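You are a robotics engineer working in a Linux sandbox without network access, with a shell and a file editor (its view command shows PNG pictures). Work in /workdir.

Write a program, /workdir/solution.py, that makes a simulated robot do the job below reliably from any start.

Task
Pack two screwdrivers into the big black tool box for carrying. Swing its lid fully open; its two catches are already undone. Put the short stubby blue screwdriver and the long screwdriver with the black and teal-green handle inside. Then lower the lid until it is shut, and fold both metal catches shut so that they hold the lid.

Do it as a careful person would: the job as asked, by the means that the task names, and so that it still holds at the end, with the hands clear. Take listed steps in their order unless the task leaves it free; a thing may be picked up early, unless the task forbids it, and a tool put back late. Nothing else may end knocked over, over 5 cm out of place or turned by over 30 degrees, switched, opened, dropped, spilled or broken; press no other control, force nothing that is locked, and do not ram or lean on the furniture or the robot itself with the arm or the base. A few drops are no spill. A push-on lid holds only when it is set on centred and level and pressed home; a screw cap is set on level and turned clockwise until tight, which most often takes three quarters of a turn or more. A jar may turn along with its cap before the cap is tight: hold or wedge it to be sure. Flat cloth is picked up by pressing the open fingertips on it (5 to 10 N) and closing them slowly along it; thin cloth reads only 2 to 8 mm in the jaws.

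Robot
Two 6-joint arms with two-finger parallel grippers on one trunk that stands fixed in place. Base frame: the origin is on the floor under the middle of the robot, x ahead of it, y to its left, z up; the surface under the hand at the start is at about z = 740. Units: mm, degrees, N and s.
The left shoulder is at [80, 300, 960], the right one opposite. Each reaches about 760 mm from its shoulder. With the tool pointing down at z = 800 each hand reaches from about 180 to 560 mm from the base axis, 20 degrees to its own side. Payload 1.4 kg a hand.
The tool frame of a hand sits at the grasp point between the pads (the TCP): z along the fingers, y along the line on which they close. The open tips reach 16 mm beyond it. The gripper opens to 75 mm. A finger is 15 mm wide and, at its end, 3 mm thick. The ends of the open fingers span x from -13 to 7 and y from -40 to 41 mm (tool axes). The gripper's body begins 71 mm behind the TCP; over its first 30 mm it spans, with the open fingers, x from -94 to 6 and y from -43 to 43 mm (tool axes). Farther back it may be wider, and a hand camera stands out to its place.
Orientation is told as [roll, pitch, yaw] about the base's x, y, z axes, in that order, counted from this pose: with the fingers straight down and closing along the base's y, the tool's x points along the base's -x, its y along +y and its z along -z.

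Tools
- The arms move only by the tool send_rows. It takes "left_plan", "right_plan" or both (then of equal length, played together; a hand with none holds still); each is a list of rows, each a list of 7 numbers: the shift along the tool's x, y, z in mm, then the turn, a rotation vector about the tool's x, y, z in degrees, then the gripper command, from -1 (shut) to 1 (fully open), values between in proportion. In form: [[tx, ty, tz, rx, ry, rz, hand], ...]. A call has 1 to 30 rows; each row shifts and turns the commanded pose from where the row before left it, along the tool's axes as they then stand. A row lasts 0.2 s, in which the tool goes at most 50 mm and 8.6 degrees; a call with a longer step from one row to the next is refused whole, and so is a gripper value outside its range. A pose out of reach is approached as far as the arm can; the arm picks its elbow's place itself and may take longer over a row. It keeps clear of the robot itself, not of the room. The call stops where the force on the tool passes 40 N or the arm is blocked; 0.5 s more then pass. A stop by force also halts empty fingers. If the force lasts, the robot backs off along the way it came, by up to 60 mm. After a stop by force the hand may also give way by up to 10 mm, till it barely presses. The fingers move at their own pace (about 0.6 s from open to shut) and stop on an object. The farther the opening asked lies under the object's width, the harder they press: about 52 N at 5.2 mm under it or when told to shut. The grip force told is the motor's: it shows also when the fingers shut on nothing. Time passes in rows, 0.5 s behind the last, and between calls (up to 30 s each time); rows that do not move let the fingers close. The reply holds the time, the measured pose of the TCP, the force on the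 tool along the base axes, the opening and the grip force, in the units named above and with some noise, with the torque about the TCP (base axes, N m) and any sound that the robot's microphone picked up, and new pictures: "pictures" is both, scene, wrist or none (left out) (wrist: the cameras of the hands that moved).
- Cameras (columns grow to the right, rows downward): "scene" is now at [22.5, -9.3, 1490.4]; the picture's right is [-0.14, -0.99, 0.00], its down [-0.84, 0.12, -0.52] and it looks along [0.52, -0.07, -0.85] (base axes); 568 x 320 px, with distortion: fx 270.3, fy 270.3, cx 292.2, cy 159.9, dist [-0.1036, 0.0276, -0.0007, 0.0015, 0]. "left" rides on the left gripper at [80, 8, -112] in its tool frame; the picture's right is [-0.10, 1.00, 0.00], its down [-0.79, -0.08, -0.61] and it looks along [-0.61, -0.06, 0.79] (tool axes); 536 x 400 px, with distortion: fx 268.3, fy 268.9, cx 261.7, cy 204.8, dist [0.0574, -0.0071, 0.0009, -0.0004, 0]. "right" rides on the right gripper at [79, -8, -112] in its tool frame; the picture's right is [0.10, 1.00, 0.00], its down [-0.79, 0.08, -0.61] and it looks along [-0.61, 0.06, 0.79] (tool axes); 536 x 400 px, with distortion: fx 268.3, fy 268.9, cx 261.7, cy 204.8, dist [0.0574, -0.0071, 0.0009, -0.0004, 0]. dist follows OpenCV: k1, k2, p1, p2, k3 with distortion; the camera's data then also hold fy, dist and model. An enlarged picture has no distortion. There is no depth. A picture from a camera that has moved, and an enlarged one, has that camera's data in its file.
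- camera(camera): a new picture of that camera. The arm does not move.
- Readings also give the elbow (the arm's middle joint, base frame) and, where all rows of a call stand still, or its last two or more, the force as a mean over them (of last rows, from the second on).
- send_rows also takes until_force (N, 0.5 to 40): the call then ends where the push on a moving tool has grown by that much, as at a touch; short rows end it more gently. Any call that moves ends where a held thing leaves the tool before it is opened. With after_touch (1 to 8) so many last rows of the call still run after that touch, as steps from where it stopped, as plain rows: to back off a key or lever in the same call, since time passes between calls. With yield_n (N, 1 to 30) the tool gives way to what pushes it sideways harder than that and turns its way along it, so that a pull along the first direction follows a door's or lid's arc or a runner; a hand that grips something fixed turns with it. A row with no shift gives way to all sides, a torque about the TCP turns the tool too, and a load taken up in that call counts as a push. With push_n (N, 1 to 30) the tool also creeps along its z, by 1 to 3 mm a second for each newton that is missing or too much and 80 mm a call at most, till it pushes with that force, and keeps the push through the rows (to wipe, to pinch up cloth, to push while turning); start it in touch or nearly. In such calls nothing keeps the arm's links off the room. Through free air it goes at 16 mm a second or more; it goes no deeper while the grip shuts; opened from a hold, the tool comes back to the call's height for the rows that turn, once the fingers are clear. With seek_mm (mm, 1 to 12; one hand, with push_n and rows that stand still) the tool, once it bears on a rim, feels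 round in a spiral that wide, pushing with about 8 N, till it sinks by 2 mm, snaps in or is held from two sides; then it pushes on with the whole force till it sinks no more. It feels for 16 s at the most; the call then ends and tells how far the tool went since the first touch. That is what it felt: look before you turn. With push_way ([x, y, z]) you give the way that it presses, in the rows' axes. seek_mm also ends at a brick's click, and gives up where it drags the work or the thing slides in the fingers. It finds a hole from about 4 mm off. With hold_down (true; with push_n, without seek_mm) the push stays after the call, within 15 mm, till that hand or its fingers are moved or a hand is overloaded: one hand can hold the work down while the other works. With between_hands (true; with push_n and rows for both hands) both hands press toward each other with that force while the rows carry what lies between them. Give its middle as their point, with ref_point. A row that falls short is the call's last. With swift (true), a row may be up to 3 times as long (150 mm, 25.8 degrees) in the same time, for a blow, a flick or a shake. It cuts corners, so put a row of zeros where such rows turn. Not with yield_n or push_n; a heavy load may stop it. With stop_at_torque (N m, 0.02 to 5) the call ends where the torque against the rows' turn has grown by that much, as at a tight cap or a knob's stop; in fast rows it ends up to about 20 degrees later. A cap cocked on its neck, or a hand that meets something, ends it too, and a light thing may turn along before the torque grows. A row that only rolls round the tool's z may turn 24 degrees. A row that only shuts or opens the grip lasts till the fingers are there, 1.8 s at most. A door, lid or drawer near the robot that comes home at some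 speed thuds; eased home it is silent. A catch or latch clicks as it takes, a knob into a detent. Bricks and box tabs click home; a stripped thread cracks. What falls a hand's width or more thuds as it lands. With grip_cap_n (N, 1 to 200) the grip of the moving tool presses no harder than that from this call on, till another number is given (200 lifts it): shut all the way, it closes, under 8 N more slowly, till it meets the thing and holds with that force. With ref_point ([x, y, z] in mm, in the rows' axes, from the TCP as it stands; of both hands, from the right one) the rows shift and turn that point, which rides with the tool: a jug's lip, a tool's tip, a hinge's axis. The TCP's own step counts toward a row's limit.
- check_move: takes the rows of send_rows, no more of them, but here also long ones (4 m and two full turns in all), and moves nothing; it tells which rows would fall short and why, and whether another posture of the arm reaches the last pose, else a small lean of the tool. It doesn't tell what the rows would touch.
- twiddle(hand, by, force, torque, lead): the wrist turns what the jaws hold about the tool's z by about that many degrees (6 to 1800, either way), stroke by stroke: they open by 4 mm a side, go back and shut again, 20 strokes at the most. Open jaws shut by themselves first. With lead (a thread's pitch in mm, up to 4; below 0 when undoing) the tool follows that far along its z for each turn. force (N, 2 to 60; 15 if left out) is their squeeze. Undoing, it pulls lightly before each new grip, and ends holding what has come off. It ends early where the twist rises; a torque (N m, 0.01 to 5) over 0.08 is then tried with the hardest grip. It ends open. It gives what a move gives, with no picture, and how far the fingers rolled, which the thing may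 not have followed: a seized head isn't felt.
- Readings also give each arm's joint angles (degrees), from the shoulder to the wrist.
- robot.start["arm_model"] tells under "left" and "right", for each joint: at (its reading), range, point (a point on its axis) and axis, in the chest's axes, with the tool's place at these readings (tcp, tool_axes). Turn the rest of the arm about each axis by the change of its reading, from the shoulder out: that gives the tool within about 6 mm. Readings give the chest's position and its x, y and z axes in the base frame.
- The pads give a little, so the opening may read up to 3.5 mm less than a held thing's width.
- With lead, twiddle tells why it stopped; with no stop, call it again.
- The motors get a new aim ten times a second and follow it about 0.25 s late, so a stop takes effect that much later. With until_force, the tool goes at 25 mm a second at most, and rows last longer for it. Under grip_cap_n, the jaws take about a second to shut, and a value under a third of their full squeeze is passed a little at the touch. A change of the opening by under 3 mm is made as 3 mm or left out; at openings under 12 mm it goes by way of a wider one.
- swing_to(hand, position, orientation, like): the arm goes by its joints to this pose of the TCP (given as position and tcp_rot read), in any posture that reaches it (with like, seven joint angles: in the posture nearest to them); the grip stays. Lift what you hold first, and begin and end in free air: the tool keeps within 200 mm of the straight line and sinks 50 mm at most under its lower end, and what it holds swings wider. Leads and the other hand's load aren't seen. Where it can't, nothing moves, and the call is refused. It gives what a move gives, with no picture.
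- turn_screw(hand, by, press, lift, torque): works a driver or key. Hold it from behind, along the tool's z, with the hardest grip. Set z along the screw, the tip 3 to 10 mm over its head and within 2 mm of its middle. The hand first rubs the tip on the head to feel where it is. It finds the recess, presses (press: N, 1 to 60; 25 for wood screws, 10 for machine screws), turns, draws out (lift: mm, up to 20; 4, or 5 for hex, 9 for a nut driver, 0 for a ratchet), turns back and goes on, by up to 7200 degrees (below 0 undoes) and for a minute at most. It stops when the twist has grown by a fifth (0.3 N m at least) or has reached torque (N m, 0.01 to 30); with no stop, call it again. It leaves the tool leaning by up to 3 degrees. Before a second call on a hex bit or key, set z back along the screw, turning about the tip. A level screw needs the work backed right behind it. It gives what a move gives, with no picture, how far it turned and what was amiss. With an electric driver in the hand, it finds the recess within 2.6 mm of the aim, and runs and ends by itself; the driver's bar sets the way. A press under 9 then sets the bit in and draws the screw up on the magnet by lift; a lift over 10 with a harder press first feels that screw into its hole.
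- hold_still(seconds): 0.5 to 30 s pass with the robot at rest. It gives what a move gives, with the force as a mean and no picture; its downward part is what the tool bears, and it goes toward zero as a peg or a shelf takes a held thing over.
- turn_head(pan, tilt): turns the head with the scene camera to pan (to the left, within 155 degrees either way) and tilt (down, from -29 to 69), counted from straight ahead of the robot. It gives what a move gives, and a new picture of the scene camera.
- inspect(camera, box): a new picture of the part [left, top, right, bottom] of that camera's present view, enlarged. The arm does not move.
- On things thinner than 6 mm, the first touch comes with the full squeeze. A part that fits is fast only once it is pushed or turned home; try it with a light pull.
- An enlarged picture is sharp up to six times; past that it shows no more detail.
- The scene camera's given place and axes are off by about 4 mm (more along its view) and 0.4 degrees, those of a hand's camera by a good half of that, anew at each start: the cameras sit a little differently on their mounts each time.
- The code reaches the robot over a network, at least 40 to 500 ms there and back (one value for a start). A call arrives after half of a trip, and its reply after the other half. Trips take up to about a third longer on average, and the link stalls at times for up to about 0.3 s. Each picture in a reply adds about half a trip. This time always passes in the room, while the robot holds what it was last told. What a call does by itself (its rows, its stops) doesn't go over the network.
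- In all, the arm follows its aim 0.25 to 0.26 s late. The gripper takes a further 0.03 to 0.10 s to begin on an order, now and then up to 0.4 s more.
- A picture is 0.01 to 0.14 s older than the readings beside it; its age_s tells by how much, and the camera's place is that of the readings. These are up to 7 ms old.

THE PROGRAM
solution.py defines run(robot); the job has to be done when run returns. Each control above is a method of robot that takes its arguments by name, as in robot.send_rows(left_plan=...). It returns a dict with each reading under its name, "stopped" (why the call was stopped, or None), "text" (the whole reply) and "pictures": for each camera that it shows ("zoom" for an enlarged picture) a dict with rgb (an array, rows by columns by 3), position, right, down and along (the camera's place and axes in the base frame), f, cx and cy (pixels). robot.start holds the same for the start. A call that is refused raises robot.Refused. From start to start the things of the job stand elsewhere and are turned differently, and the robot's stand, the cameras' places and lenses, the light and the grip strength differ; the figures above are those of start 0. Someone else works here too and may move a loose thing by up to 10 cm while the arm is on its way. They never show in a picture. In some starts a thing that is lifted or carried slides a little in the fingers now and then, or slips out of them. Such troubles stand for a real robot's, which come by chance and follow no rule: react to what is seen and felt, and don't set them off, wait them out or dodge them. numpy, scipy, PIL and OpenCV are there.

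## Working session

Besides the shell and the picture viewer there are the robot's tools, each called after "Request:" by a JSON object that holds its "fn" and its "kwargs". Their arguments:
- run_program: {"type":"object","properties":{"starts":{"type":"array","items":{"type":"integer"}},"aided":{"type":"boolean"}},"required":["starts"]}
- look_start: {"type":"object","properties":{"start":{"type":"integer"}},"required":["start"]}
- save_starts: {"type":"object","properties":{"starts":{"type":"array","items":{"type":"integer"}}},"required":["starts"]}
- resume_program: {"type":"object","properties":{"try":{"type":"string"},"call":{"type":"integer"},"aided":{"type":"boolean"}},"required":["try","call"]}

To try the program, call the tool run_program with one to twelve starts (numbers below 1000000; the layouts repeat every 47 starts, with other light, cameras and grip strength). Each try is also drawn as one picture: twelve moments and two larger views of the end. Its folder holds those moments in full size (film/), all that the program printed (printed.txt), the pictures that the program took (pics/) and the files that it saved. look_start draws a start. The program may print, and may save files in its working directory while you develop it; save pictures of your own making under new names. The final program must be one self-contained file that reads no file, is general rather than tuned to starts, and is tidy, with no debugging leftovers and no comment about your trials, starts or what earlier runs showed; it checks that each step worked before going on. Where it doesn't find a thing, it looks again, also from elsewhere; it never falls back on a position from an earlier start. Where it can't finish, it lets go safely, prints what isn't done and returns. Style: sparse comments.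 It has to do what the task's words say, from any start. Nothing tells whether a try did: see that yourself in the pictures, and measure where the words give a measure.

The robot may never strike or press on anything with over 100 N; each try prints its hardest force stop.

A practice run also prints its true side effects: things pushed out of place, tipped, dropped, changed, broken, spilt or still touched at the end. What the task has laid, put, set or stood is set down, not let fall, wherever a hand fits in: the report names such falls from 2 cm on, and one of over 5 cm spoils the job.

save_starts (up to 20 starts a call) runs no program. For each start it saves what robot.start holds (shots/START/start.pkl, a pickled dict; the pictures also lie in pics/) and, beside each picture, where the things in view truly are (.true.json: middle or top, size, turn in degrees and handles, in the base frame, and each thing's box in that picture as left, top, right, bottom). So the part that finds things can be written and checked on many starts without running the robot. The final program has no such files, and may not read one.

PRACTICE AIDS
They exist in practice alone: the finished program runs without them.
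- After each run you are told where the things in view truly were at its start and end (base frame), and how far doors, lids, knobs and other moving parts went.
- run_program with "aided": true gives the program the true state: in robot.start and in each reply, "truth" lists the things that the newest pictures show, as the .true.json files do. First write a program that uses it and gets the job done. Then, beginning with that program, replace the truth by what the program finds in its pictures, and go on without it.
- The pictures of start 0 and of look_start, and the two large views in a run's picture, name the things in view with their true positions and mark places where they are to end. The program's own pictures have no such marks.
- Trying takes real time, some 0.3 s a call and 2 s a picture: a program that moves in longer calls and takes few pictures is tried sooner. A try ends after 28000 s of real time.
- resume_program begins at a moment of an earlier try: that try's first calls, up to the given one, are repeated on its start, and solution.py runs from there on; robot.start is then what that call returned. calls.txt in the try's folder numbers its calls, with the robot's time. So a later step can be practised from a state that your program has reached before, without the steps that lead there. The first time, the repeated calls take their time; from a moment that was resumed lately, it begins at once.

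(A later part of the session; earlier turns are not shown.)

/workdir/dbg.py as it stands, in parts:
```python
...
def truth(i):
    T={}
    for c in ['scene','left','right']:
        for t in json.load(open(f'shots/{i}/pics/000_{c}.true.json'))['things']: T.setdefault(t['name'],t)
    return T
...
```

```bash
cd /workdir; ls; ls runs; cat src/a_base.py src/b_model.py
```

```text
dbg.py
devtrace.py
lib0.py
lib1.py
mont.py
off.py
pics
runs
shots
solution.py
src
start0
stiff.py
tab.py
v
x.py
002_start1
005_start0
005_start4
006_start0
007_start0
008_start0
009_start0
010_start0
011_start0
012_start0
"""Packs two screwdrivers into the tool box, shuts its lid and folds its catches."""
import itertools

import cv2
import numpy as np
from scipy import ndimage
from scipy.optimize import least_squares
from scipy.spatial.transform import Rotation

TABLE = 740.0
UP = np.array([0.0, 0.0, 1.0])
DOWN = np.diag([-1.0, 1.0, -1.0])


class Trouble(Exception):
    pass


def unit(v):
    v = np.asarray(v, float)
    return v / np.linalg.norm(v, axis=-1, keepdims=True)


def norm(v):
    return float(np.linalg.norm(v))


def turn(axis, degrees):
    vec = np.asarray(degrees, float)[..., None] * np.asarray(axis, float)
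    return Rotation.from_rotvec(vec, degrees=True).as_matrix()


def rotvec(R):
    return Rotation.from_matrix(R).as_rotvec(degrees=True)


def from_rotvec(v):
    return Rotation.from_rotvec(v, degrees=True).as_matrix()


def heading(degrees):
    t = np.radians(degrees)
    return np.stack([np.cos(t), np.sin(t), np.zeros_like(t)], -1)


def grid(*axes):
    return np.array(list(itertools.product(*axes)), float).T


def straddle(axis, tilt, lean):
    """Tool frames closing across a level axis, tilted to point along it and leaned about it."""
    yaw = np.degrees(np.arctan2(axis[1], axis[0]))
    return turn(UP, yaw) @ turn([1, 0, 0], lean) @ turn([0, 1, 0], -np.asarray(tilt, float)) @ DOWN


# ---------------------------------------------------------------- shapes

class Block:
    """An oriented box-shaped obstacle."""

    def __init__(self, name, origin, axes, low, high):
        low, high = np.array(low, float), np.array(high, float)
        self.name, self.axes, self.half = name, axes, (high - low) / 2
        self.centre = origin + axes @ ((low + high) / 2)

    def distance(self, points):
        d = np.abs((points - self.centre) @ self.axes) - self.half
        out = np.maximum(d, 0)
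        return np.sqrt(np.einsum("...i,...i", out, out)) + np.minimum(d.max(-1), 0)


class Box:
    """The tool box. Its coordinates: along it away from the robot, toward its catches, up."""
    HALF_LENGTH, HALF_WIDTH, RIM, TOP, FLOOR, WALL = 200.0, 100.0, 123.0, 160.0, 4.0, 4.0
    HINGE = np.array([0.0, -102.0, 124.0])
    BAR, BAR_HALF = 182.0, 65.0
    OPEN = 105.0
    CATCHES, CATCH_HALF, CATCH_OPEN = (-110.0, 110.0), 20.0, 60.0
    CATCH_PIVOT = np.array([0.0, 101.0, 89.0])

    def __init__(self, x, y, yaw, side, lid=0.0):
        self.x, self.y, self.yaw, self.side, self.lid = x, y, yaw, side, lid
        self.origin = np.array([x, y, TABLE])
        self.along = heading(yaw)
        self.front = side * heading(yaw + 90)
        self.axes = np.c_[self.along, self.front, UP]

    def with_lid(self, lid):
        return Box(self.x, self.y, self.yaw, self.side, lid)

    def at(self, local):
        return self.origin + np.asarray(local, float) @ self.axes.T

    def local(self, points):
        return (np.asarray(points, float) - self.origin) @ self.axes

    def hinged(self, pivot, angle):
        R = turn([1, 0, 0], angle)
        return self.at(pivot - R @ pivot), self.axes @ R

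    def on_lid(self, local, lid=None):
        origin, axes = self.hinged(self.HINGE, self.lid if lid is None else lid)
        return origin + np.asarray(local, float) @ axes.T

    def blocks(self, catches=(60.0, 60.0)):
        a, b, w, rim = self.HALF_LENGTH, self.HALF_WIDTH, self.WALL + 1, self.RIM
        body, lid = (self.origin, self.axes), self.hinged(self.HINGE, self.lid)
        parts = [Block("lid", *lid, [-a, -b, rim], [a, b, self.TOP]),
                 Block("bar", *lid, [-self.BAR_HALF - 6, -6, self.TOP], [self.BAR_HALF + 6, 6, self.BAR + 6]),
                 Block("lip", *lid, [-40, b, rim], [40, b + 18, rim + 10]),
                 Block("body", *body, [-a, b - w, 0], [a, b, rim]),
                 Block("body", *body, [-a, -b - 4, 0], [a, w - b, rim]),
                 Block("body", *body, [-a, -b, 0], [w - a, b, rim]),
                 Block("body", *body, [a - w, -b, 0], [a, b, rim])]
        for k, (u, angle) in enumerate(zip(self.CATCHES, catches)):
            parts.append(Block(f"catch{k}", *self.hinged(self.CATCH_PIVOT, -angle),
                               [u - self.CATCH_HALF, 99, 86], [u + self.CATCH_HALF, 114, 146]))
        return parts


def hand_balls(opening):
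    """The hand as balls (x, y, z, radius) in the tool frame; the first 12 are the fingertips."""
    tips = [(x, 2, z, 2) for x, z in [(4, 11), (-8, 11), (4, 0), (-14, 0)]] + [(2, 4, -13, 4), (-23, 4, -13, 4)]
    shanks = [(-1, 7, -28, 7), (-18, 7, -28, 7), (-35, 6, -28, 6), (-3, 10, -45, 10), (-25, 10, -45, 10),
              (-48, 10, -47, 10)] + [(x, 16, -68, 14) for x in (-7, -32, -57, -82)]
    fingers = [(x, s * (opening / 2 + y), z, r) for x, y, z, r in tips + shanks for s in (-1, 1)]
    body = [(x, y, -86, 16) for x in (-8, -32, -56, -80) for y in (-31, 0, 31)]
    motor = [(-44, 0, -115, 31), (-44, 0, -140, 31), (-82, 0, -110, 19)]
    camera = [(x, 0, -123, 12) for x in (0, 20, 40, 60)] + [(86, 0, -121, 24)]
    return np.array(fingers + body + motor + camera, float)


TIPS, FINGERS = 12, 32


class Kinematics:
    """Closed-form model of one arm; works on stacks of poses."""
    STIFFNESS = np.array([80.0, 80.0, 80.0, 10.0, 12.0, 12.0])

    def __init__(self, start, side):
        model = start["arm_model"][side]
        chest = np.array(start["chest position"])
        point, axis, at = np.array(model["point"]), np.array(model["axis"]), model["at"]
        self.base = chest + [point[0][0], point[0][1], point[1][2]]
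        self.offset = norm(point[1][:2] - point[0][:2])
        self.upper, self.fore = norm(point[3] - point[1]), norm(point[4] - point[3])
        bend = np.degrees(np.arccos(unit(point[3] - point[1]) @ unit(point[4] - point[3])))
        self.straight = at[3] - bend
        wrist = point[6] + axis[6] * ((point[5] - point[6]) @ axis[6])
        self.link = norm(wrist - point[4])
        self.wrist = np.array(model["tool_axes"]) @ (wrist - model["tcp"])
        limits = np.array(model["range"], float)[[0, 1, 3, 4, 5, 6]]
        limits[0] = -90, 90
        limits[2, 0] = self.straight
        limits[4] -= limits[4].mean()
        self.low, self.high = limits.T

    def inverse(self, p, R):
        """Joint angles, and the room in degrees to the nearest limit (negative if out of reach)."""
        w = p + R @ self.wrist - self.base
        pan = np.degrees(np.arctan2(w[..., 1], w[..., 0]))
        M = turn(UP, -pan) @ R @ DOWN
        pitch = np.arctan2(M[..., 0, 2], M[..., 2, 2])
        yaw = -np.arcsin(np.clip(M[..., 1, 2], -1, 1))
        roll = -np.arctan2(M[..., 1, 0], M[..., 1, 1])
        r = np.hypot(w[..., 0], w[..., 1]) - self.offset + self.link * np.sin(pitch)
        h = w[..., 2] + self.link * np.cos(pitch)
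        c = (r * r + h * h - self.upper ** 2 - self.fore ** 2) / (2 * self.upper * self.fore)
        bend = np.arccos(np.clip(c, -1, 1))
        lift = np.arctan2(r, h) - np.arctan2(self.fore * np.sin(bend), self.upper + self.fore * np.cos(bend))
        lift, elbow = np.degrees(lift), np.degrees(bend) + self.straight
        q = np.stack([pan, lift, elbow, 180 + np.degrees(pitch) - lift - elbow,
                      np.degrees(yaw), np.degrees(roll)], -1)
        return q, self.room(q) - 200 * np.maximum(c - 1, 0)

    def room(self, q):
        room = np.minimum(q - self.low, self.high - q)
        room[..., 2] *= 0.6
        room[..., 4] -= 18
        return room.min(-1)

    def forward(self, q):
        """The tool's place and axes, and balls (x, y, z, radius) that cover the links."""
        pan, lift, elbow, pitch, yaw, roll = np.moveaxis(np.asarray(q, float), -1, 0)
        out = heading(pan)

        def way(degrees):
            t = np.radians(degrees)[..., None]
            return out * np.sin(t) + UP * np.cos(t)

        total = lift + elbow + pitch
        shoulder = self.base + self.offset * out
        joint3 = shoulder + self.upper * way(lift)
        joint4 = joint3 + self.fore * way(lift + elbow - self.straight)
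        wrist = joint4 + self.link * way(total)
        R = turn(UP, pan) @ turn([0, 1, 0], total - 180) @ turn([1, 0, 0], yaw) @ DOWN @ turn(UP, roll)
        back, lateral = way(total - 90), heading(pan + 90)
        links = [(wrist, 36), (wrist + 40 * back, 36), (wrist - 25 * back, 30), ((wrist + joint4) / 2, 40),
                 (joint4 + 15 * lateral, 34), (joint4 - 15 * lateral, 34), ((shoulder + joint3) / 2, 45)]
        links += [(joint4 + t * (joint3 - joint4), 38 + 14 * t) for t in (0.15, 0.3, 0.5, 0.75, 1)]
        balls = np.stack([np.concatenate([c, np.full(c.shape[:-1] + (1,), r)], -1) for c, r in links], -2)
        return wrist - R @ self.wrist, R, balls

    def loaded(self, q, point, force):
        """The command that makes the soft joints, standing at q, press with this force at a tool point."""
        p, R, _ = self.forward(q + np.r_[np.zeros((1, 6)), 0.01 * np.eye(6)])
        places = (p + R @ point) / 1000
        torque = (places[1:] - places[0]) @ force / np.radians(0.01)
        aim = np.clip(q + np.degrees(torque / self.STIFFNESS), self.low + [1, 1, 5, 1, 1, 1], self.high - 1)
        return self.forward(aim)[:2]

    def balls(self, q, shape):
        p, R, links = self.forward(q)
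        centres = p[..., None, :] + shape[:, :3] @ np.swapaxes(R, -1, -2)
        radii = np.broadcast_to(shape[:, 3:], centres.shape[:-1] + (1,))
        return np.concatenate([np.concatenate([centres, radii], -1), links], -2)


def gaps(balls, blocks, spare=None):
    """Least distance of the balls to the blocks; spare names blocks that the first so many may touch."""
    least = np.full(balls.shape[:-2], 1e3)
    for block in blocks:
        part = balls[..., (spare or {}).get(block.name, 0):, :]
        if part.shape[-2]:
            least = np.minimum(least, (block.distance(part[..., :3]) - part[..., 3]).min(-1))
    return least
```

```bash
cd /workdir; cat src/c_arm.py devtrace.py off.py dbg.py mont.py; cat x.py
```

```text
# ---------------------------------------------------------------- motion

LEVER = np.radians([550, 550, 400, 280, 220, 130])


def joint_line(a, b, step):
    return np.linspace(a, b, 2 + int(norm((b - a) * LEVER) / step))


def find_path(kin, start, goal, free):
    """A path through joint space from two trees grown toward each other, then shortened."""
    def clear(a, b):
        return free(joint_line(a, b, 12)).all()

    if clear(start, goal):
        return [start, goal]
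    rng = np.random.default_rng(0)
    trees = [[[start]], [[goal]]]

    def grow(tree, toward, most):
        branch = min(tree, key=lambda path: norm((path[-1] - toward) * LEVER))
        line = joint_line(branch[-1], toward, 12)[1:]
        good = np.append(free(line[:most]), False).argmin()
        if good:
            tree.append(branch + [line[good - 1]])
        return good, good == len(line)

    for k in range(1500):
        mine, other = trees[k % 2], trees[1 - k % 2]
        sample = start + rng.random() * (goal - start) + rng.normal(size=6) * [12, 25, 30, 30, 20, 30]
        if grow(mine, np.clip(sample, kin.low, kin.high), 12)[0] and grow(other, mine[-1][-1], None)[1]:
            path = trees[0][-1] + trees[1][-1][::-1]
            break
    else:
        return None
    for _ in range(2):
        points = np.concatenate([joint_line(a, b, 40) for a, b in zip(path, path[1:])])
        path, i = [points[0]], 0
        while i < len(points) - 1:
            i = next((j for j in range(len(points) - 1, i + 1, -1) if clear(points[i], points[j])), i + 1)
            path.append(points[i])
        path = path[::-1]
    return path


class Arm:
    def __init__(self, robot, side):
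        self.robot, self.side = robot, side
        self.kin = Kinematics(robot.start, side)
        self.opening, self.load = 75.0, np.zeros((0, 4))
        self.read(robot.start)
        self.aim = self.p, self.R

    def read(self, reply):
        self.reply = reply
        self.p = np.array(reply[self.side + "_position"], float)
        self.R = Rotation.from_euler("xyz", reply[self.side + "_tcp_rot"], degrees=True).as_matrix() @ DOWN
        self.force = np.array(reply[self.side + "_ft_force"], float)
        self.width = reply[self.side + "_grip_width"]
        self.q = self.kin.inverse(self.p, self.R)[0]

    def shape(self):
        return np.concatenate([hand_balls(max(self.opening, self.width)), self.load])

    def rows(self, poses, step, spin):
        rows, (p, R) = [], self.aim
        grip = float(np.clip(self.opening / 37.5 - 1, -1, 1))
        for p1, R1 in poses:
            shift, twist = p1 - p, rotvec(R.T @ R1)
            n = max(1, int(np.ceil(max(norm(shift) / step, norm(twist) / spin))))
            for _ in range(n):
                rows.append(([*map(float, R.T @ shift / n), *map(float, twist / n), grip], p + shift / n,
                             R @ from_rotvec(twist / n)))
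                p, R = rows[-1][1:]
        return rows

    def play(self, poses, step=30.0, spin=6.0, **options):
        """Moves the command through the poses. Tells whether it got to the last one."""
        rows = self.rows(poses, step, spin)
        self.heard = ""
        for i in range(0, len(rows), 30):
            part = rows[i:i + 30]
            self.read(self.robot.send_rows(**{self.side + "_plan": [r[0] for r in part]}, pictures="none", **options))
            self.heard += self.reply["text"]
            trace(self, part[-1])  # DEV
            if self.reply["stopped"] or "out of reach" in self.reply["text"]:
                self.aim = self.p, self.R
                return False
            self.aim = part[-1][1:]
        return True

    def shift(self, by, **options):
        return self.play([(self.aim[0] + by, self.aim[1])], **options)

    def set_opening(self, opening, **options):
        self.opening = opening
        self.play([self.aim] * 4, **options)

    def settle(self, p, R, within=2.0, tries=5):
        """Pushes the command on until the soft joints rest at the pose."""
        for _ in range(tries):
            miss, skew = p - self.p, rotvec(R @ self.R.T)
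            if norm(miss) < within and norm(skew) < within:
                break
            aim = self.aim[0] + 0.8 * miss, from_rotvec(0.8 * skew) @ self.aim[1]
            if norm(aim[0] - p) > 35 or self.kin.inverse(*aim)[1] < 0 or not self.play([aim, aim]):
                break
        return norm(p - self.p)

    def line(self, p, R, step=15.0, **options):
        """A straight move that keeps the command's present lead on the hand."""
        return self.play([(self.aim[0] + p - self.p, R @ self.R.T @ self.aim[1])], step, 4.0, **options)

    def travel(self, p, R, blocks, margin=22.0):
        goal, room = self.kin.inverse(p, R)
        if room < 0:
            raise Trouble(f"the {self.side} arm does not reach")
        start, shape = np.clip(self.q, self.kin.low + 0.5, self.kin.high - 0.5), self.shape()
        ends = np.array([start, goal])
        end_gap, end_room = gaps(self.kin.balls(ends, shape), blocks) - 1, self.kin.room(ends) - 0.5

        def free(q):
            away = np.linalg.norm((q[:, None] - ends) * LEVER, axis=-1)
            return ((gaps(self.kin.balls(q, shape), blocks) > np.minimum(margin, (end_gap + 0.1 * away).min(1)))
                    & (self.kin.room(q) > np.minimum(6, (end_room + 0.02 * away).min(1))))

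        path = find_path(self.kin, start, goal, free)
        if path is None:
            raise Trouble(f"no clear way for the {self.side} arm")
        q = np.concatenate([joint_line(a, b, 30)[1:] for a, b in zip(path, path[1:])])
        poses = list(zip(*self.kin.forward(q)[:2]))
        if not self.play(poses + poses[-1:], 40.0, 7.0):
            raise Trouble(f"the {self.side} arm was stopped on its way")


def play_together(arms, poses):
    """Moves both commands at once, each to one pose. Tells whether they got there."""
    rows = [arm.rows([pose], 12.0, 3.0) for arm, pose in zip(arms, poses)]
    plans = {}
    for arm, mine in zip(arms, rows):
        rest = [[0.0] * 6 + mine[-1][0][6:]] * (max(map(len, rows)) - len(mine) + 1)
        plans[arm.side + "_plan"] = [r[0] for r in mine] + rest
    reply = arms[0].robot.send_rows(**plans, pictures="none")
    done = not reply["stopped"] and "out of reach" not in reply["text"]
    for arm, pose in zip(arms, poses):
        arm.read(reply)
        arm.heard = reply["text"]
        trace(arm, (None, *pose))  # DEV
        arm.aim = pose if done else (arm.p, arm.R)
    return done


VERBOSE = True
import pickle
LOG = open('log.txt', 'w', buffering=1); DATA = open('data.pkl', 'wb', buffering=0)
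def log(*a): print(*a, file=LOG)
def tr(reply):
    return {t['name']: t for t in reply.get('truth', [])}
def trace(a, row):
    if not VERBOSE: return
    r = a.reply; T = tr(r); s = ''
    if 'tool box' in T: s += f" box {T['tool box']['centre'][:2]} {T['tool box']['yaw']}"
    for n in ('tool box lid', 'tool box left catch', 'tool box right catch'):
        if n in T: s += f" {T[n]['now']}"
    skip = ('left_', 'right_', 'chest', 'head', 'time', 'right joints', 'left joints')
    extra = [l for l in r['text'].split('\n') if not l.startswith(skip)]
    DATA.write(pickle.dumps((a.side, row[1], row[2], {k: v for k, v in r.items() if k not in ('pictures',)})))
    log(f"  {a.side[0]} t{r['time_s']} p{np.round(a.p).astype(int)} lag{np.round(a.p-row[1],1)} {np.round(rotvec(a.R@row[2].T),1)} F{a.force} w{a.width} q{np.round(a.q).astype(int)}{s}", r['stopped'] or '', *extra)
def truebox(reply):
    T = tr(reply)
    c = np.array(T['tool box']['centre']); a = np.array(T['tool box left catch']['pivot']); b = np.array(T['tool box right catch']['pivot'])
    d = (b - a) * np.sign((b - a)[0])
    return Box(c[0], c[1], np.degrees(np.arctan2(d[1], d[0])), 1 if (a + b)[1] / 2 > c[1] else -1, T['tool box lid']['now'])
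def dzoom(robot, p, P, w, h, cam='scene'):
    d = np.array(P, float) - p['position']; z = d @ p['along']
    u, v = p['cx'] + p['f'] * (d @ p['right']) / z, p['cy'] + p['f'] * (d @ p['down']) / z
    H, W = p['rgb'].shape[:2]
    u = np.clip(u, w / 2, W - w / 2); v = np.clip(v, h / 2, H - h / 2)
    return robot.inspect(camera=cam, box=[int(u - w / 2), int(v - h / 2), int(u + w / 2), int(v + h / 2)])

import pickle,json,numpy as np,glob
def lib(*pre):
    g={}
    src=''.join(open(f).read() for f in sorted(glob.glob('/workdir/src/*.py')) if not pre or f.split('/')[-1][0] in pre)
    exec(compile(src,'sol','exec'),g); return g
from dbg import truth
def layout(i,g):
    T=truth(i%47); s=pickle.load(open(f'/workdir/shots/{i%47}/start.pkl','rb'))
    c=np.array(T['tool box']['centre']);a=np.array(T['tool box left catch']['pivot']);b=np.array(T['tool box right catch']['pivot'])
    d=b-a
    if d[0]<0:d=-d
    yaw=np.degrees(np.arctan2(d[1],d[0]));side=1 if (a+b)[1]/2>c[1] else -1
    box=g['Box'](c[0],c[1],yaw,side)
    st=np.array(T['stubby screwdriver']['centre']);lo=np.array(T['screwdriver']['centre'])
    comp=g['Block']('computer',np.array([st[0]-131,st[1]-396,740]),g['turn']([0,0,1],-5.),[-192,-145,0],[192,145,364])
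    return s,box,st,lo,comp
def records(path):
    f=open(path,'rb');out=[]
    while True:
        try: out.append(pickle.load(f))
        except EOFError: return out
import json,cv2,numpy as np,glob
def load(f):
    f=f.replace('.png','')
    p=json.load(open(f+'.json'))
    p={k:(np.array(v) if isinstance(v,list) else v) for k,v in p.items()}
    p['rgb']=cv2.imread(f+'.png')[...,::-1].copy()
    return p
def project(p,P):
    P=np.atleast_2d(np.array(P,float));d=P-p['position'];z=d@p['along']
    x=d@p['right']/z;y=d@p['down']/z
    if p.get('dist') is not None:
        k1,k2,p1,p2,k3=p['dist'];r=x*x+y*y;g=1+k1*r+k2*r*r+k3*r**3
        x,y=x*g+2*p1*x*y+p2*(r+2*x*x),y*g+p1*(r+2*y*y)+2*p2*x*y
    return np.c_[p['cx']+p['f']*x,p['cy']+p.get('fy',p['f'])*y]
def truth(i):
    T={}
    for c in ['scene','left','right']:
        for t in json.load(open(f'shots/{i}/pics/000_{c}.true.json'))['things']: T.setdefault(t['name'],t)
    return T
def draw(p,polys,sc=1,col=(0,255,0),im=None):
    if im is None: im=cv2.resize(p['rgb'][...,::-1],None,fx=sc,fy=sc,interpolation=cv2.INTER_CUBIC)
    for P in polys:
        P=np.array(P,float).reshape(-1,3)
        if len(P)>1: P=np.concatenate([np.linspace(a,b,12) for a,b in zip(P[:-1],P[1:])])
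        ok=((P-p['position'])@p['along'])>20
        if not ok.any(): continue
        uv=(project(p,P[ok])+0.5)*sc-0.5
        uv=uv[(np.abs(uv)<5000).all(1)]
        if len(uv)==1: cv2.circle(im,tuple(np.round(uv[0]).astype(int)),3,col,1)
        elif len(uv): cv2.polylines(im,[np.round(uv*16).astype(np.int32)],False,col,1,cv2.LINE_AA,4)
    return im
import sys,cv2,numpy as np
def mont(files,out,cols,scale=1.0,labels=None):
    ims=[cv2.imread(f) if isinstance(f,str) else f for f in files]
    h=max(i.shape[0] for i in ims);w=max(i.shape[1] for i in ims)
    rows=(len(ims)+cols-1)//cols
    M=np.zeros((rows*h,cols*w,3),np.uint8)
    for k,i in enumerate(ims):
        i=i.copy()
        if labels: cv2.putText(i,str(labels[k]),(4,18),0,0.6,(0,255,255),2)
        M[k//cols*h:k//cols*h+i.shape[0],k%cols*w:k%cols*w+i.shape[1]]=i
    if scale!=1: M=cv2.resize(M,None,fx=scale,fy=scale,interpolation=cv2.INTER_AREA if scale<1 else cv2.INTER_CUBIC)
    cv2.imwrite(out,M)
if __name__=='__main__':
    out=sys.argv[1];cols=int(sys.argv[2]);sc=float(sys.argv[3]);fs=sys.argv[4:]
    mont(fs,out,cols,sc,[f.split('/')[-1][:-4] for f in fs])
TIP=np.array([-2,0,12.])
def run(robot):
    log(robot.start.keys())
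    arms={s:Arm(robot,s) for s in ('left','right')}
    A=arms['right'];B=arms['left'];A.opening=B.opening=0
    qa,qb=A.q,B.q;d=unit(B.p+B.R@TIP-A.p-A.R@TIP)
    for F in list(range(2,12,3))+list(range(12,30,1)):
        log('F',F)
        ok=play_together([A,B],[A.kin.loaded(qa,TIP,d*F),B.kin.loaded(qb,TIP,-d*F)])
        if not ok: break
    for k in range(3):
        mid=(A.p+B.p)/2
        r=robot.send_rows(left_plan=[[0,0,0,0,0,0,-1]]*30,right_plan=[[0,0,0,0,0,0,-1]]*30,push_n=25,between_hands=True,ref_point=list(A.R.T@(mid-A.p)))
        log(r['text'])
        r=robot.hold_still(seconds=0.5);log(r['left_ft_force'],r['right_ft_force'])
```

View /workdir/start0/pics/000_scene.png

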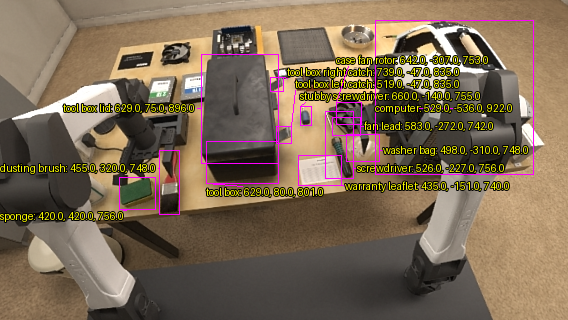

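```bash
cd /workdir; cat runs/009_start0/solution.py | sed -n '/^def dzoom/,$p'; echo ------; cat runs/011_start0/solution.py | sed -n '/^def dzoom/,$p'; ls runs/005_start0/pics runs/009_start0/pics runs/011_start0/pics; python3 -c "
from dbg import truth
import json
T=truth(0)
for k,v in T.items(): print(k, json.dumps(v))
"
```

```text
def dzoom(robot, p, P, w, h, cam='scene'):
    d = np.array(P, float) - p['position']; z = d @ p['along']
    u, v = p['cx'] + p['f'] * (d @ p['right']) / z, p['cy'] + p['f'] * (d @ p['down']) / z
    H, W = p['rgb'].shape[:2]
    u = np.clip(u, w / 2, W - w / 2); v = np.clip(v, h / 2, H - h / 2)
    return robot.inspect(camera=cam, box=[int(u - w / 2), int(v - h / 2), int(u + w / 2), int(v + h / 2)])

def run(robot):
    r=robot.turn_head(pan=0,tilt=52);pic=r['pictures']['scene']
    box=truebox(r);st=tr(r)['stubby screwdriver']['centre']
    comp=Block('computer',np.array([st[0]-131,st[1]-396,740]),turn([0,0,1],-5.),[-192,-145,0],[192,145,364])
    table=Block('table',np.zeros(3),np.eye(3),[200,-900,640],[1200,900,TABLE+60])
    arms={s:Arm(robot,s) for s in ('left','right')}
    A=arms['right' if box.side>0 else 'left'];K=A.kin
    U,TI,L0,L1=grid([-55,-40,-20,0,20],[15,25,35,45,52,58],[-15,0,15,30,45],[60,75,90,105,120])
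    room=np.full(len(U),1e3);gap=room.copy();cg=room.copy()
    for a in np.linspace(0,105,8):
        b=box.with_lid(a)
        p=b.on_lid(np.c_[U,0*U,0*U+Box.BAR])
        R=straddle(box.along,TI,box.side*(L0+(L1-L0)*a/105))
        q,m=K.inverse(p,R);room=np.minimum(room,m)
        room=np.minimum(room,K.inverse(p-R[:,:,2]*55,R)[1])
        B=K.balls(q,hand_balls(40))
        gap=np.minimum(gap,gaps(B,b.blocks()+[table],{'bar':FINGERS,'lid':TIPS}));cg=np.minimum(cg,gaps(B,[comp]))
    sc=np.minimum(room,12)+np.minimum(gap,15)+np.minimum(cg,40)*.3-0.1*abs(L1-L0-105)-0.02*abs(U)-0.02*abs(L0)
    sc[(room<0)|(gap<0)]-=100
    k=sc.argmax()
    def pose(a): return box.on_lid([U[k],0,Box.BAR],a),straddle(box.along,TI[k],box.side*(L0[k]+(L1[k]-L0[k])*a/105))
    p,R=pose(0)
    A.set_opening(50)
    A.travel(p-R[:,2]*55,R,box.blocks()+[table,comp]);A.settle(p-R[:,2]*55,R)
    robot.camera(camera=A.side)
    print('down')
    A.line(p,R);A.settle(p,R)
    robot.camera(camera=A.side)
    A.set_opening(0)
    dzoom(robot,pic,p,120,80)
    print('swing')
    for a in range(10,111,10):
        A.play([pose(a-5),pose(a)])
    dzoom(robot,pic,box.at([0,0,150]),240,160)
    A.set_opening(50)
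    p,R=pose(105);A.settle(p,R)
    A.line(p-R[:,2]*40,R)
    dzoom(robot,pic,box.at([-100,0,100]),130,90)
    dzoom(robot,pic,box.at([100,0,100]),130,90)
    A.line(p,R);A.settle(p,R);A.set_opening(0)
    print('back')
    for a in (90,75,60,45):
        A.play([pose(a+10),pose(a+5),pose(a)])
    A.set_opening(30)
    print('free?')
    A.play([A.aim]*5)
    A.set_opening(0)
    for a in (30,15,0):
        A.play([pose(a+10),pose(a+5),pose(a)])
    A.set_opening(50)
    A.shift(UP*60)
------
def dzoom(robot, p, P, w, h, cam='scene'):
    d = np.array(P, float) - p['position']; z = d @ p['along']
    u, v = p['cx'] + p['f'] * (d @ p['right']) / z, p['cy'] + p['f'] * (d @ p['down']) / z
    H, W = p['rgb'].shape[:2]
    u = np.clip(u, w / 2, W - w / 2); v = np.clip(v, h / 2, H - h / 2)
    return robot.inspect(camera=cam, box=[int(u - w / 2), int(v - h / 2), int(u + w / 2), int(v + h / 2)])

TIP=np.array([-2,0,12.])
def run(robot):
    r=robot.turn_head(pan=0,tilt=52);pic=r['pictures']['scene']
    box=truebox(r);st=tr(r)['stubby screwdriver']['centre']
    for P,w,h in [([0,0,100],240,150),([-130,0,90],130,80),([110,0,140],130,80)]: dzoom(robot,pic,box.at(P),w,h)
    dzoom(robot,pic,np.array(st)+[-90,-40,0],170,100)
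    comp=Block('computer',np.array([st[0]-131,st[1]-396,740]),turn([0,0,1],-5.),[-192,-145,0],[192,145,364])
    table=Block('table',np.zeros(3),np.eye(3),[200,-900,640],[1200,900,TABLE+65])
    arms={s:Arm(robot,s) for s in ('left','right')}
    A=arms['left' if box.side>0 else 'right'];B=arms['right' if box.side>0 else 'left']
    A.set_opening(0);B.set_opening(0)
    state=[60,60]
    for c,u0 in enumerate(Box.CATCHES):
        def choose(arm,sg,us,way,spare):
            K=arm.kin
            U,AZ,TI,RO=grid(us,range(-10,91,10),range(10,91,10),range(-90,91,30))
            R=turn(UP,box.yaw-sg*box.side*AZ)@turn([0,1,0],-TI)@DOWN@turn(UP,RO)
            room=np.full(len(AZ),1e3);gap=room.copy()
            for f,h in way:
                p=box.at(np.c_[U,0*U+f,0*U+h])-R@TIP
                q,m=K.inverse(p,R);room=np.minimum(room,m)
                gap=np.minimum(gap,gaps(K.balls(q,hand_balls(0)),box.blocks(state)+[table,comp],spare))
            sc=np.minimum(room,15)+np.minimum(gap,20)+20*(R[:,:,2]@-box.front)*sg-0.3*abs(U-u0)+5*abs(R[:,2,0])
            sc[(room<0)|(gap<0)]-=100
            k=sc.argmax();log('catch',c,sg,U[k],AZ[k],TI[k],RO[k],room[k],gap[k])
            return U[k],R[k]
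        way=[(175,92),(150,97),(140,115),(126,128),(111,132)]
        u,R=choose(A,1,[u0,u0-8],way+[(85,164),(85,185)],{f'catch{c}':999,'lid':TIPS,'body':TIPS,'lip':TIPS})
        ub,Rb=choose(B,-1,[u0,u0-20,u0-40,u0-60],[(-135,142),(-100,142),(-85,164),(-85,185)],{'lid':TIPS,'body':TIPS})
        for arm,P,RR in ((A,[u,85,185],R),(B,[ub,-85,185],Rb)):
            p=box.at(P)-RR@TIP
            arm.travel(p,RR,box.blocks(state)+[table,comp]);arm.settle(p,RR)
            for k in range(3):
                arm.shift(-UP*(25 if k==0 else 12),step=8)
                low=(arm.p+hand_balls(0)[:TIPS,:3]@arm.R.T)[:,2].min()-2
                log('TOUCH',arm.side,c,k,round(low,1))
            arm.play([(p,RR)])
        P=[box.at([u,f,h])-R@TIP for f,h in way]
        A.travel(P[0],R,box.blocks(state)+[table,comp]);A.settle(P[0],R)
        robot.camera(camera=A.side)
        pb=box.at([ub,-125,142])-Rb@TIP
        B.travel(pb,Rb,box.blocks(state)+[table,comp]);B.settle(pb,Rb)
        B.line(pb+box.front*28,Rb,step=8)
        for p in P[1:]:
            A.play([(p,R)],step=8)
        A.settle(P[-1]+box.front*2,R,3,2)
        qa,qb=A.q,B.q;d=unit(B.p+B.R@TIP-A.p-A.R@TIP)
        log('tips',np.round(box.local(A.p+A.R@TIP)),np.round(box.local(B.p+B.R@TIP)))
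        for F in range(3,31,3):
            log('F',F)
            ok=play_together([A,B],[A.kin.loaded(qa,TIP,d*F),B.kin.loaded(qb,TIP,-d*F)])
            if 'click' in A.heard or not ok: break
        log('RESULT',c,F,ok,'click' in A.heard)
        log('tips',np.round(box.local(A.p+A.R@TIP)),np.round(box.local(B.p+B.R@TIP)))
        play_together([A,B],[A.kin.loaded(qa,TIP,d*0),B.kin.loaded(qb,TIP,-d*0)])
        play_together([A,B],[(A.aim[0]+box.front*35,A.aim[1]),(B.aim[0]-box.front*35,B.aim[1])])
        robot.camera(camera=A.side)
        box=truebox(robot.camera(camera='scene'));state[c]=0
runs/005_start0/pics:
000_left.json
000_left.png
000_right.json
000_right.png
000_scene.json
000_scene.png
001_scene.json
001_scene.png
002_zoom.json
002_zoom.png
003_zoom.json
003_zoom.png
004_zoom.json
004_zoom.png
005_zoom.json
005_zoom.png
006_zoom.json
006_zoom.png
007_zoom.json
007_zoom.png

runs/009_start0/pics:
000_left.json
000_left.png
000_right.json
000_right.png
000_scene.json
000_scene.png
001_scene.json
001_scene.png
007_left.json
007_left.png
012_left.json
012_left.png
014_zoom.json
014_zoom.png
028_zoom.json
028_zoom.png
038_zoom.json
038_zoom.png
039_zoom.json
039_zoom.png

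runs/011_start0/pics:
000_left.json
000_left.png
000_right.json
000_right.png
000_scene.json
000_scene.png
001_scene.json
001_scene.png
002_zoom.json
002_zoom.png
003_zoom.json
003_zoom.png
004_zoom.json
004_zoom.png
005_zoom.json
005_zoom.png
026_right.json
026_right.png
049_right.json
049_right.png
050_scene.json
050_scene.png
073_right.json
073_right.png
096_right.json
096_right.png
098_scene.json
098_scene.png
tool box lid {"name": "tool box lid", "centre": [629.0, 75.0, 896.0], "handles": [[629.0, -37.0, 868.0]], "moves": "turns", "axis": [-1.0, 0.0, 0.0], "pivot": [629.0, 182.0, 864.0], "now": -0.0, "shut_open": [0.0, 105.0], "box": [201, 54, 278, 163]}
stubby screwdriver {"name": "stubby screwdriver", "centre": [660.0, -140.0, 755.0], "size": [30.0, 30.0, 80.0], "yaw": 90.0, "tilt": 90, "foot_top_z": [740.0, 770.0], "box": [300, 106, 311, 125]}
tool box {"name": "tool box", "centre": [629.0, 80.0, 801.0], "size": [400.0, 200.0, 123.0], "yaw": 0.0, "tilt": 0, "foot_top_z": [740.0, 863.0], "box": [206, 141, 278, 183]}
screwdriver {"name": "screwdriver", "centre": [526.0, -227.0, 756.0], "size": [32.0, 32.0, 274.0], "yaw": 94.0, "tilt": 89, "foot_top_z": [739.0, 774.0], "box": [325, 111, 353, 178]}
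tool box left catch {"name": "tool box left catch", "centre": [519.0, -47.0, 835.0], "handles": [[519.0, -70.0, 847.0]], "moves": "turns", "axis": [1.0, 0.0, 0.0], "pivot": [519.0, -21.0, 829.0], "now": 60.0, "shut_open": [0.0, 60.0], "box": [276, 126, 291, 143]}
tool box right catch {"name": "tool box right catch", "centre": [739.0, -47.0, 835.0], "handles": [[739.0, -70.0, 847.0]], "moves": "turns", "axis": [1.0, 0.0, 0.0], "pivot": [739.0, -22.0, 829.0], "now": 60.0, "shut_open": [0.0, 60.0], "box": [270, 77, 283, 91]}
dusting brush {"name": "dusting brush", "centre": [455.0, 320.0, 748.0], "size": [220.0, 51.0, 17.0], "yaw": -178.0, "tilt": 0, "foot_top_z": [740.0, 757.0], "handles": [[519.0, 322.0, 748.0]], "box": [159, 150, 179, 214]}
washer bag {"name": "washer bag", "centre": [498.0, -310.0, 748.0], "corners": [[443.0, -305.0, 741.0], [490.0, -366.0, 748.0], [553.0, -315.0, 762.0], [506.0, -254.0, 750.0]], "top_z": 762.0, "box": [346, 134, 379, 161]}
washer {"name": "washer", "centre": [490.0, -275.0, 741.0], "size": [9.0, 8.0, 1.0], "yaw": 90.0, "tilt": 0, "foot_top_z": [740.0, 741.0]}
sponge {"name": "sponge", "centre": [420.0, 420.0, 756.0], "corners": [[379.0, 456.0, 743.0], [403.0, 369.0, 743.0], [461.0, 384.0, 743.0], [437.0, 471.0, 769.0]], "top_z": 772.0, "box": [119, 177, 155, 209]}
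warranty leaflet {"name": "warranty leaflet", "centre": [435.0, -151.0, 740.0], "corners": [[388.0, -90.0, 740.0], [391.0, -215.0, 741.0], [481.0, -213.0, 740.0], [478.0, -88.0, 740.0]], "top_z": 741.0, "own_corners": [[481.0, -213.0, 740.0], [478.0, -88.0, 740.0], [388.0, -90.0, 740.0], [391.0, -215.0, 741.0]], "lies_open": 1.0, "box": [298, 155, 341, 185]}
fan connector {"name": "fan connector", "centre": [552.0, -335.0, 743.0], "size": [10.0, 7.0, 14.0], "yaw": 173.0, "tilt": 90, "foot_top_z": [740.0, 747.0]}
fan lead {"name": "fan lead", "centre": [583.0, -272.0, 742.0], "corners": [[553.0, -328.0, 743.0], [553.0, -328.0, 743.0], [639.0, -237.0, 746.0], [639.0, -237.0, 746.0]], "top_z": 746.0, "box": [332, 117, 360, 135]}
computer {"name": "computer", "centre": [529.0, -536.0, 922.0], "size": [291.0, 385.0, 364.0], "yaw": 85.0, "tilt": 0, "foot_top_z": [740.0, 1103.0], "handles": [[526.0, -535.0, 1092.0]], "box": [375, 20, 533, 174]}
case fan rotor {"name": "case fan rotor", "centre": [642.0, -307.0, 753.0], "moves": "turns", "axis": [0.0, 0.0, 1.0], "pivot": [642.0, -307.0, 740.0], "now": -0.0, "shut_open": [0.0, 360.0], "box": [336, 102, 361, 124]}
```

```bash
cd /workdir; python3 mont.py v/m1.png 3 1 runs/011_start0/pics/00[1-5]*.png runs/009_start0/pics/014_zoom.png runs/009_start0/pics/028_zoom.png runs/009_start0/pics/038_zoom.png runs/009_start0/pics/039_zoom.png; cat runs/011_start0/pics/002_zoom.json; cat runs/011_start0/pics/001_scene.json
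```

```text
{"position": [29.9, -0.1, 1498.6], "right": [-0.0011, -1.0, 0.0], "down": [-0.7876, 0.0009, -0.6162], "along": [0.6162, -0.0007, -0.7876], "f": 552.4, "cx": 339.9, "cy": 204.3, "age_s": 0.031}{"position": [29.9, -0.1, 1498.6], "right": [-0.0012, -1.0, 0.0], "down": [-0.7876, 0.0009, -0.6162], "along": [0.6162, -0.0007, -0.7876], "f": 270.3, "cx": 292.2, "cy": 159.9, "fy": 270.3, "dist": [-0.1036, 0.0276, -0.0007, 0.0015, 0], "model": "radial", "age_s": 0.024}
```

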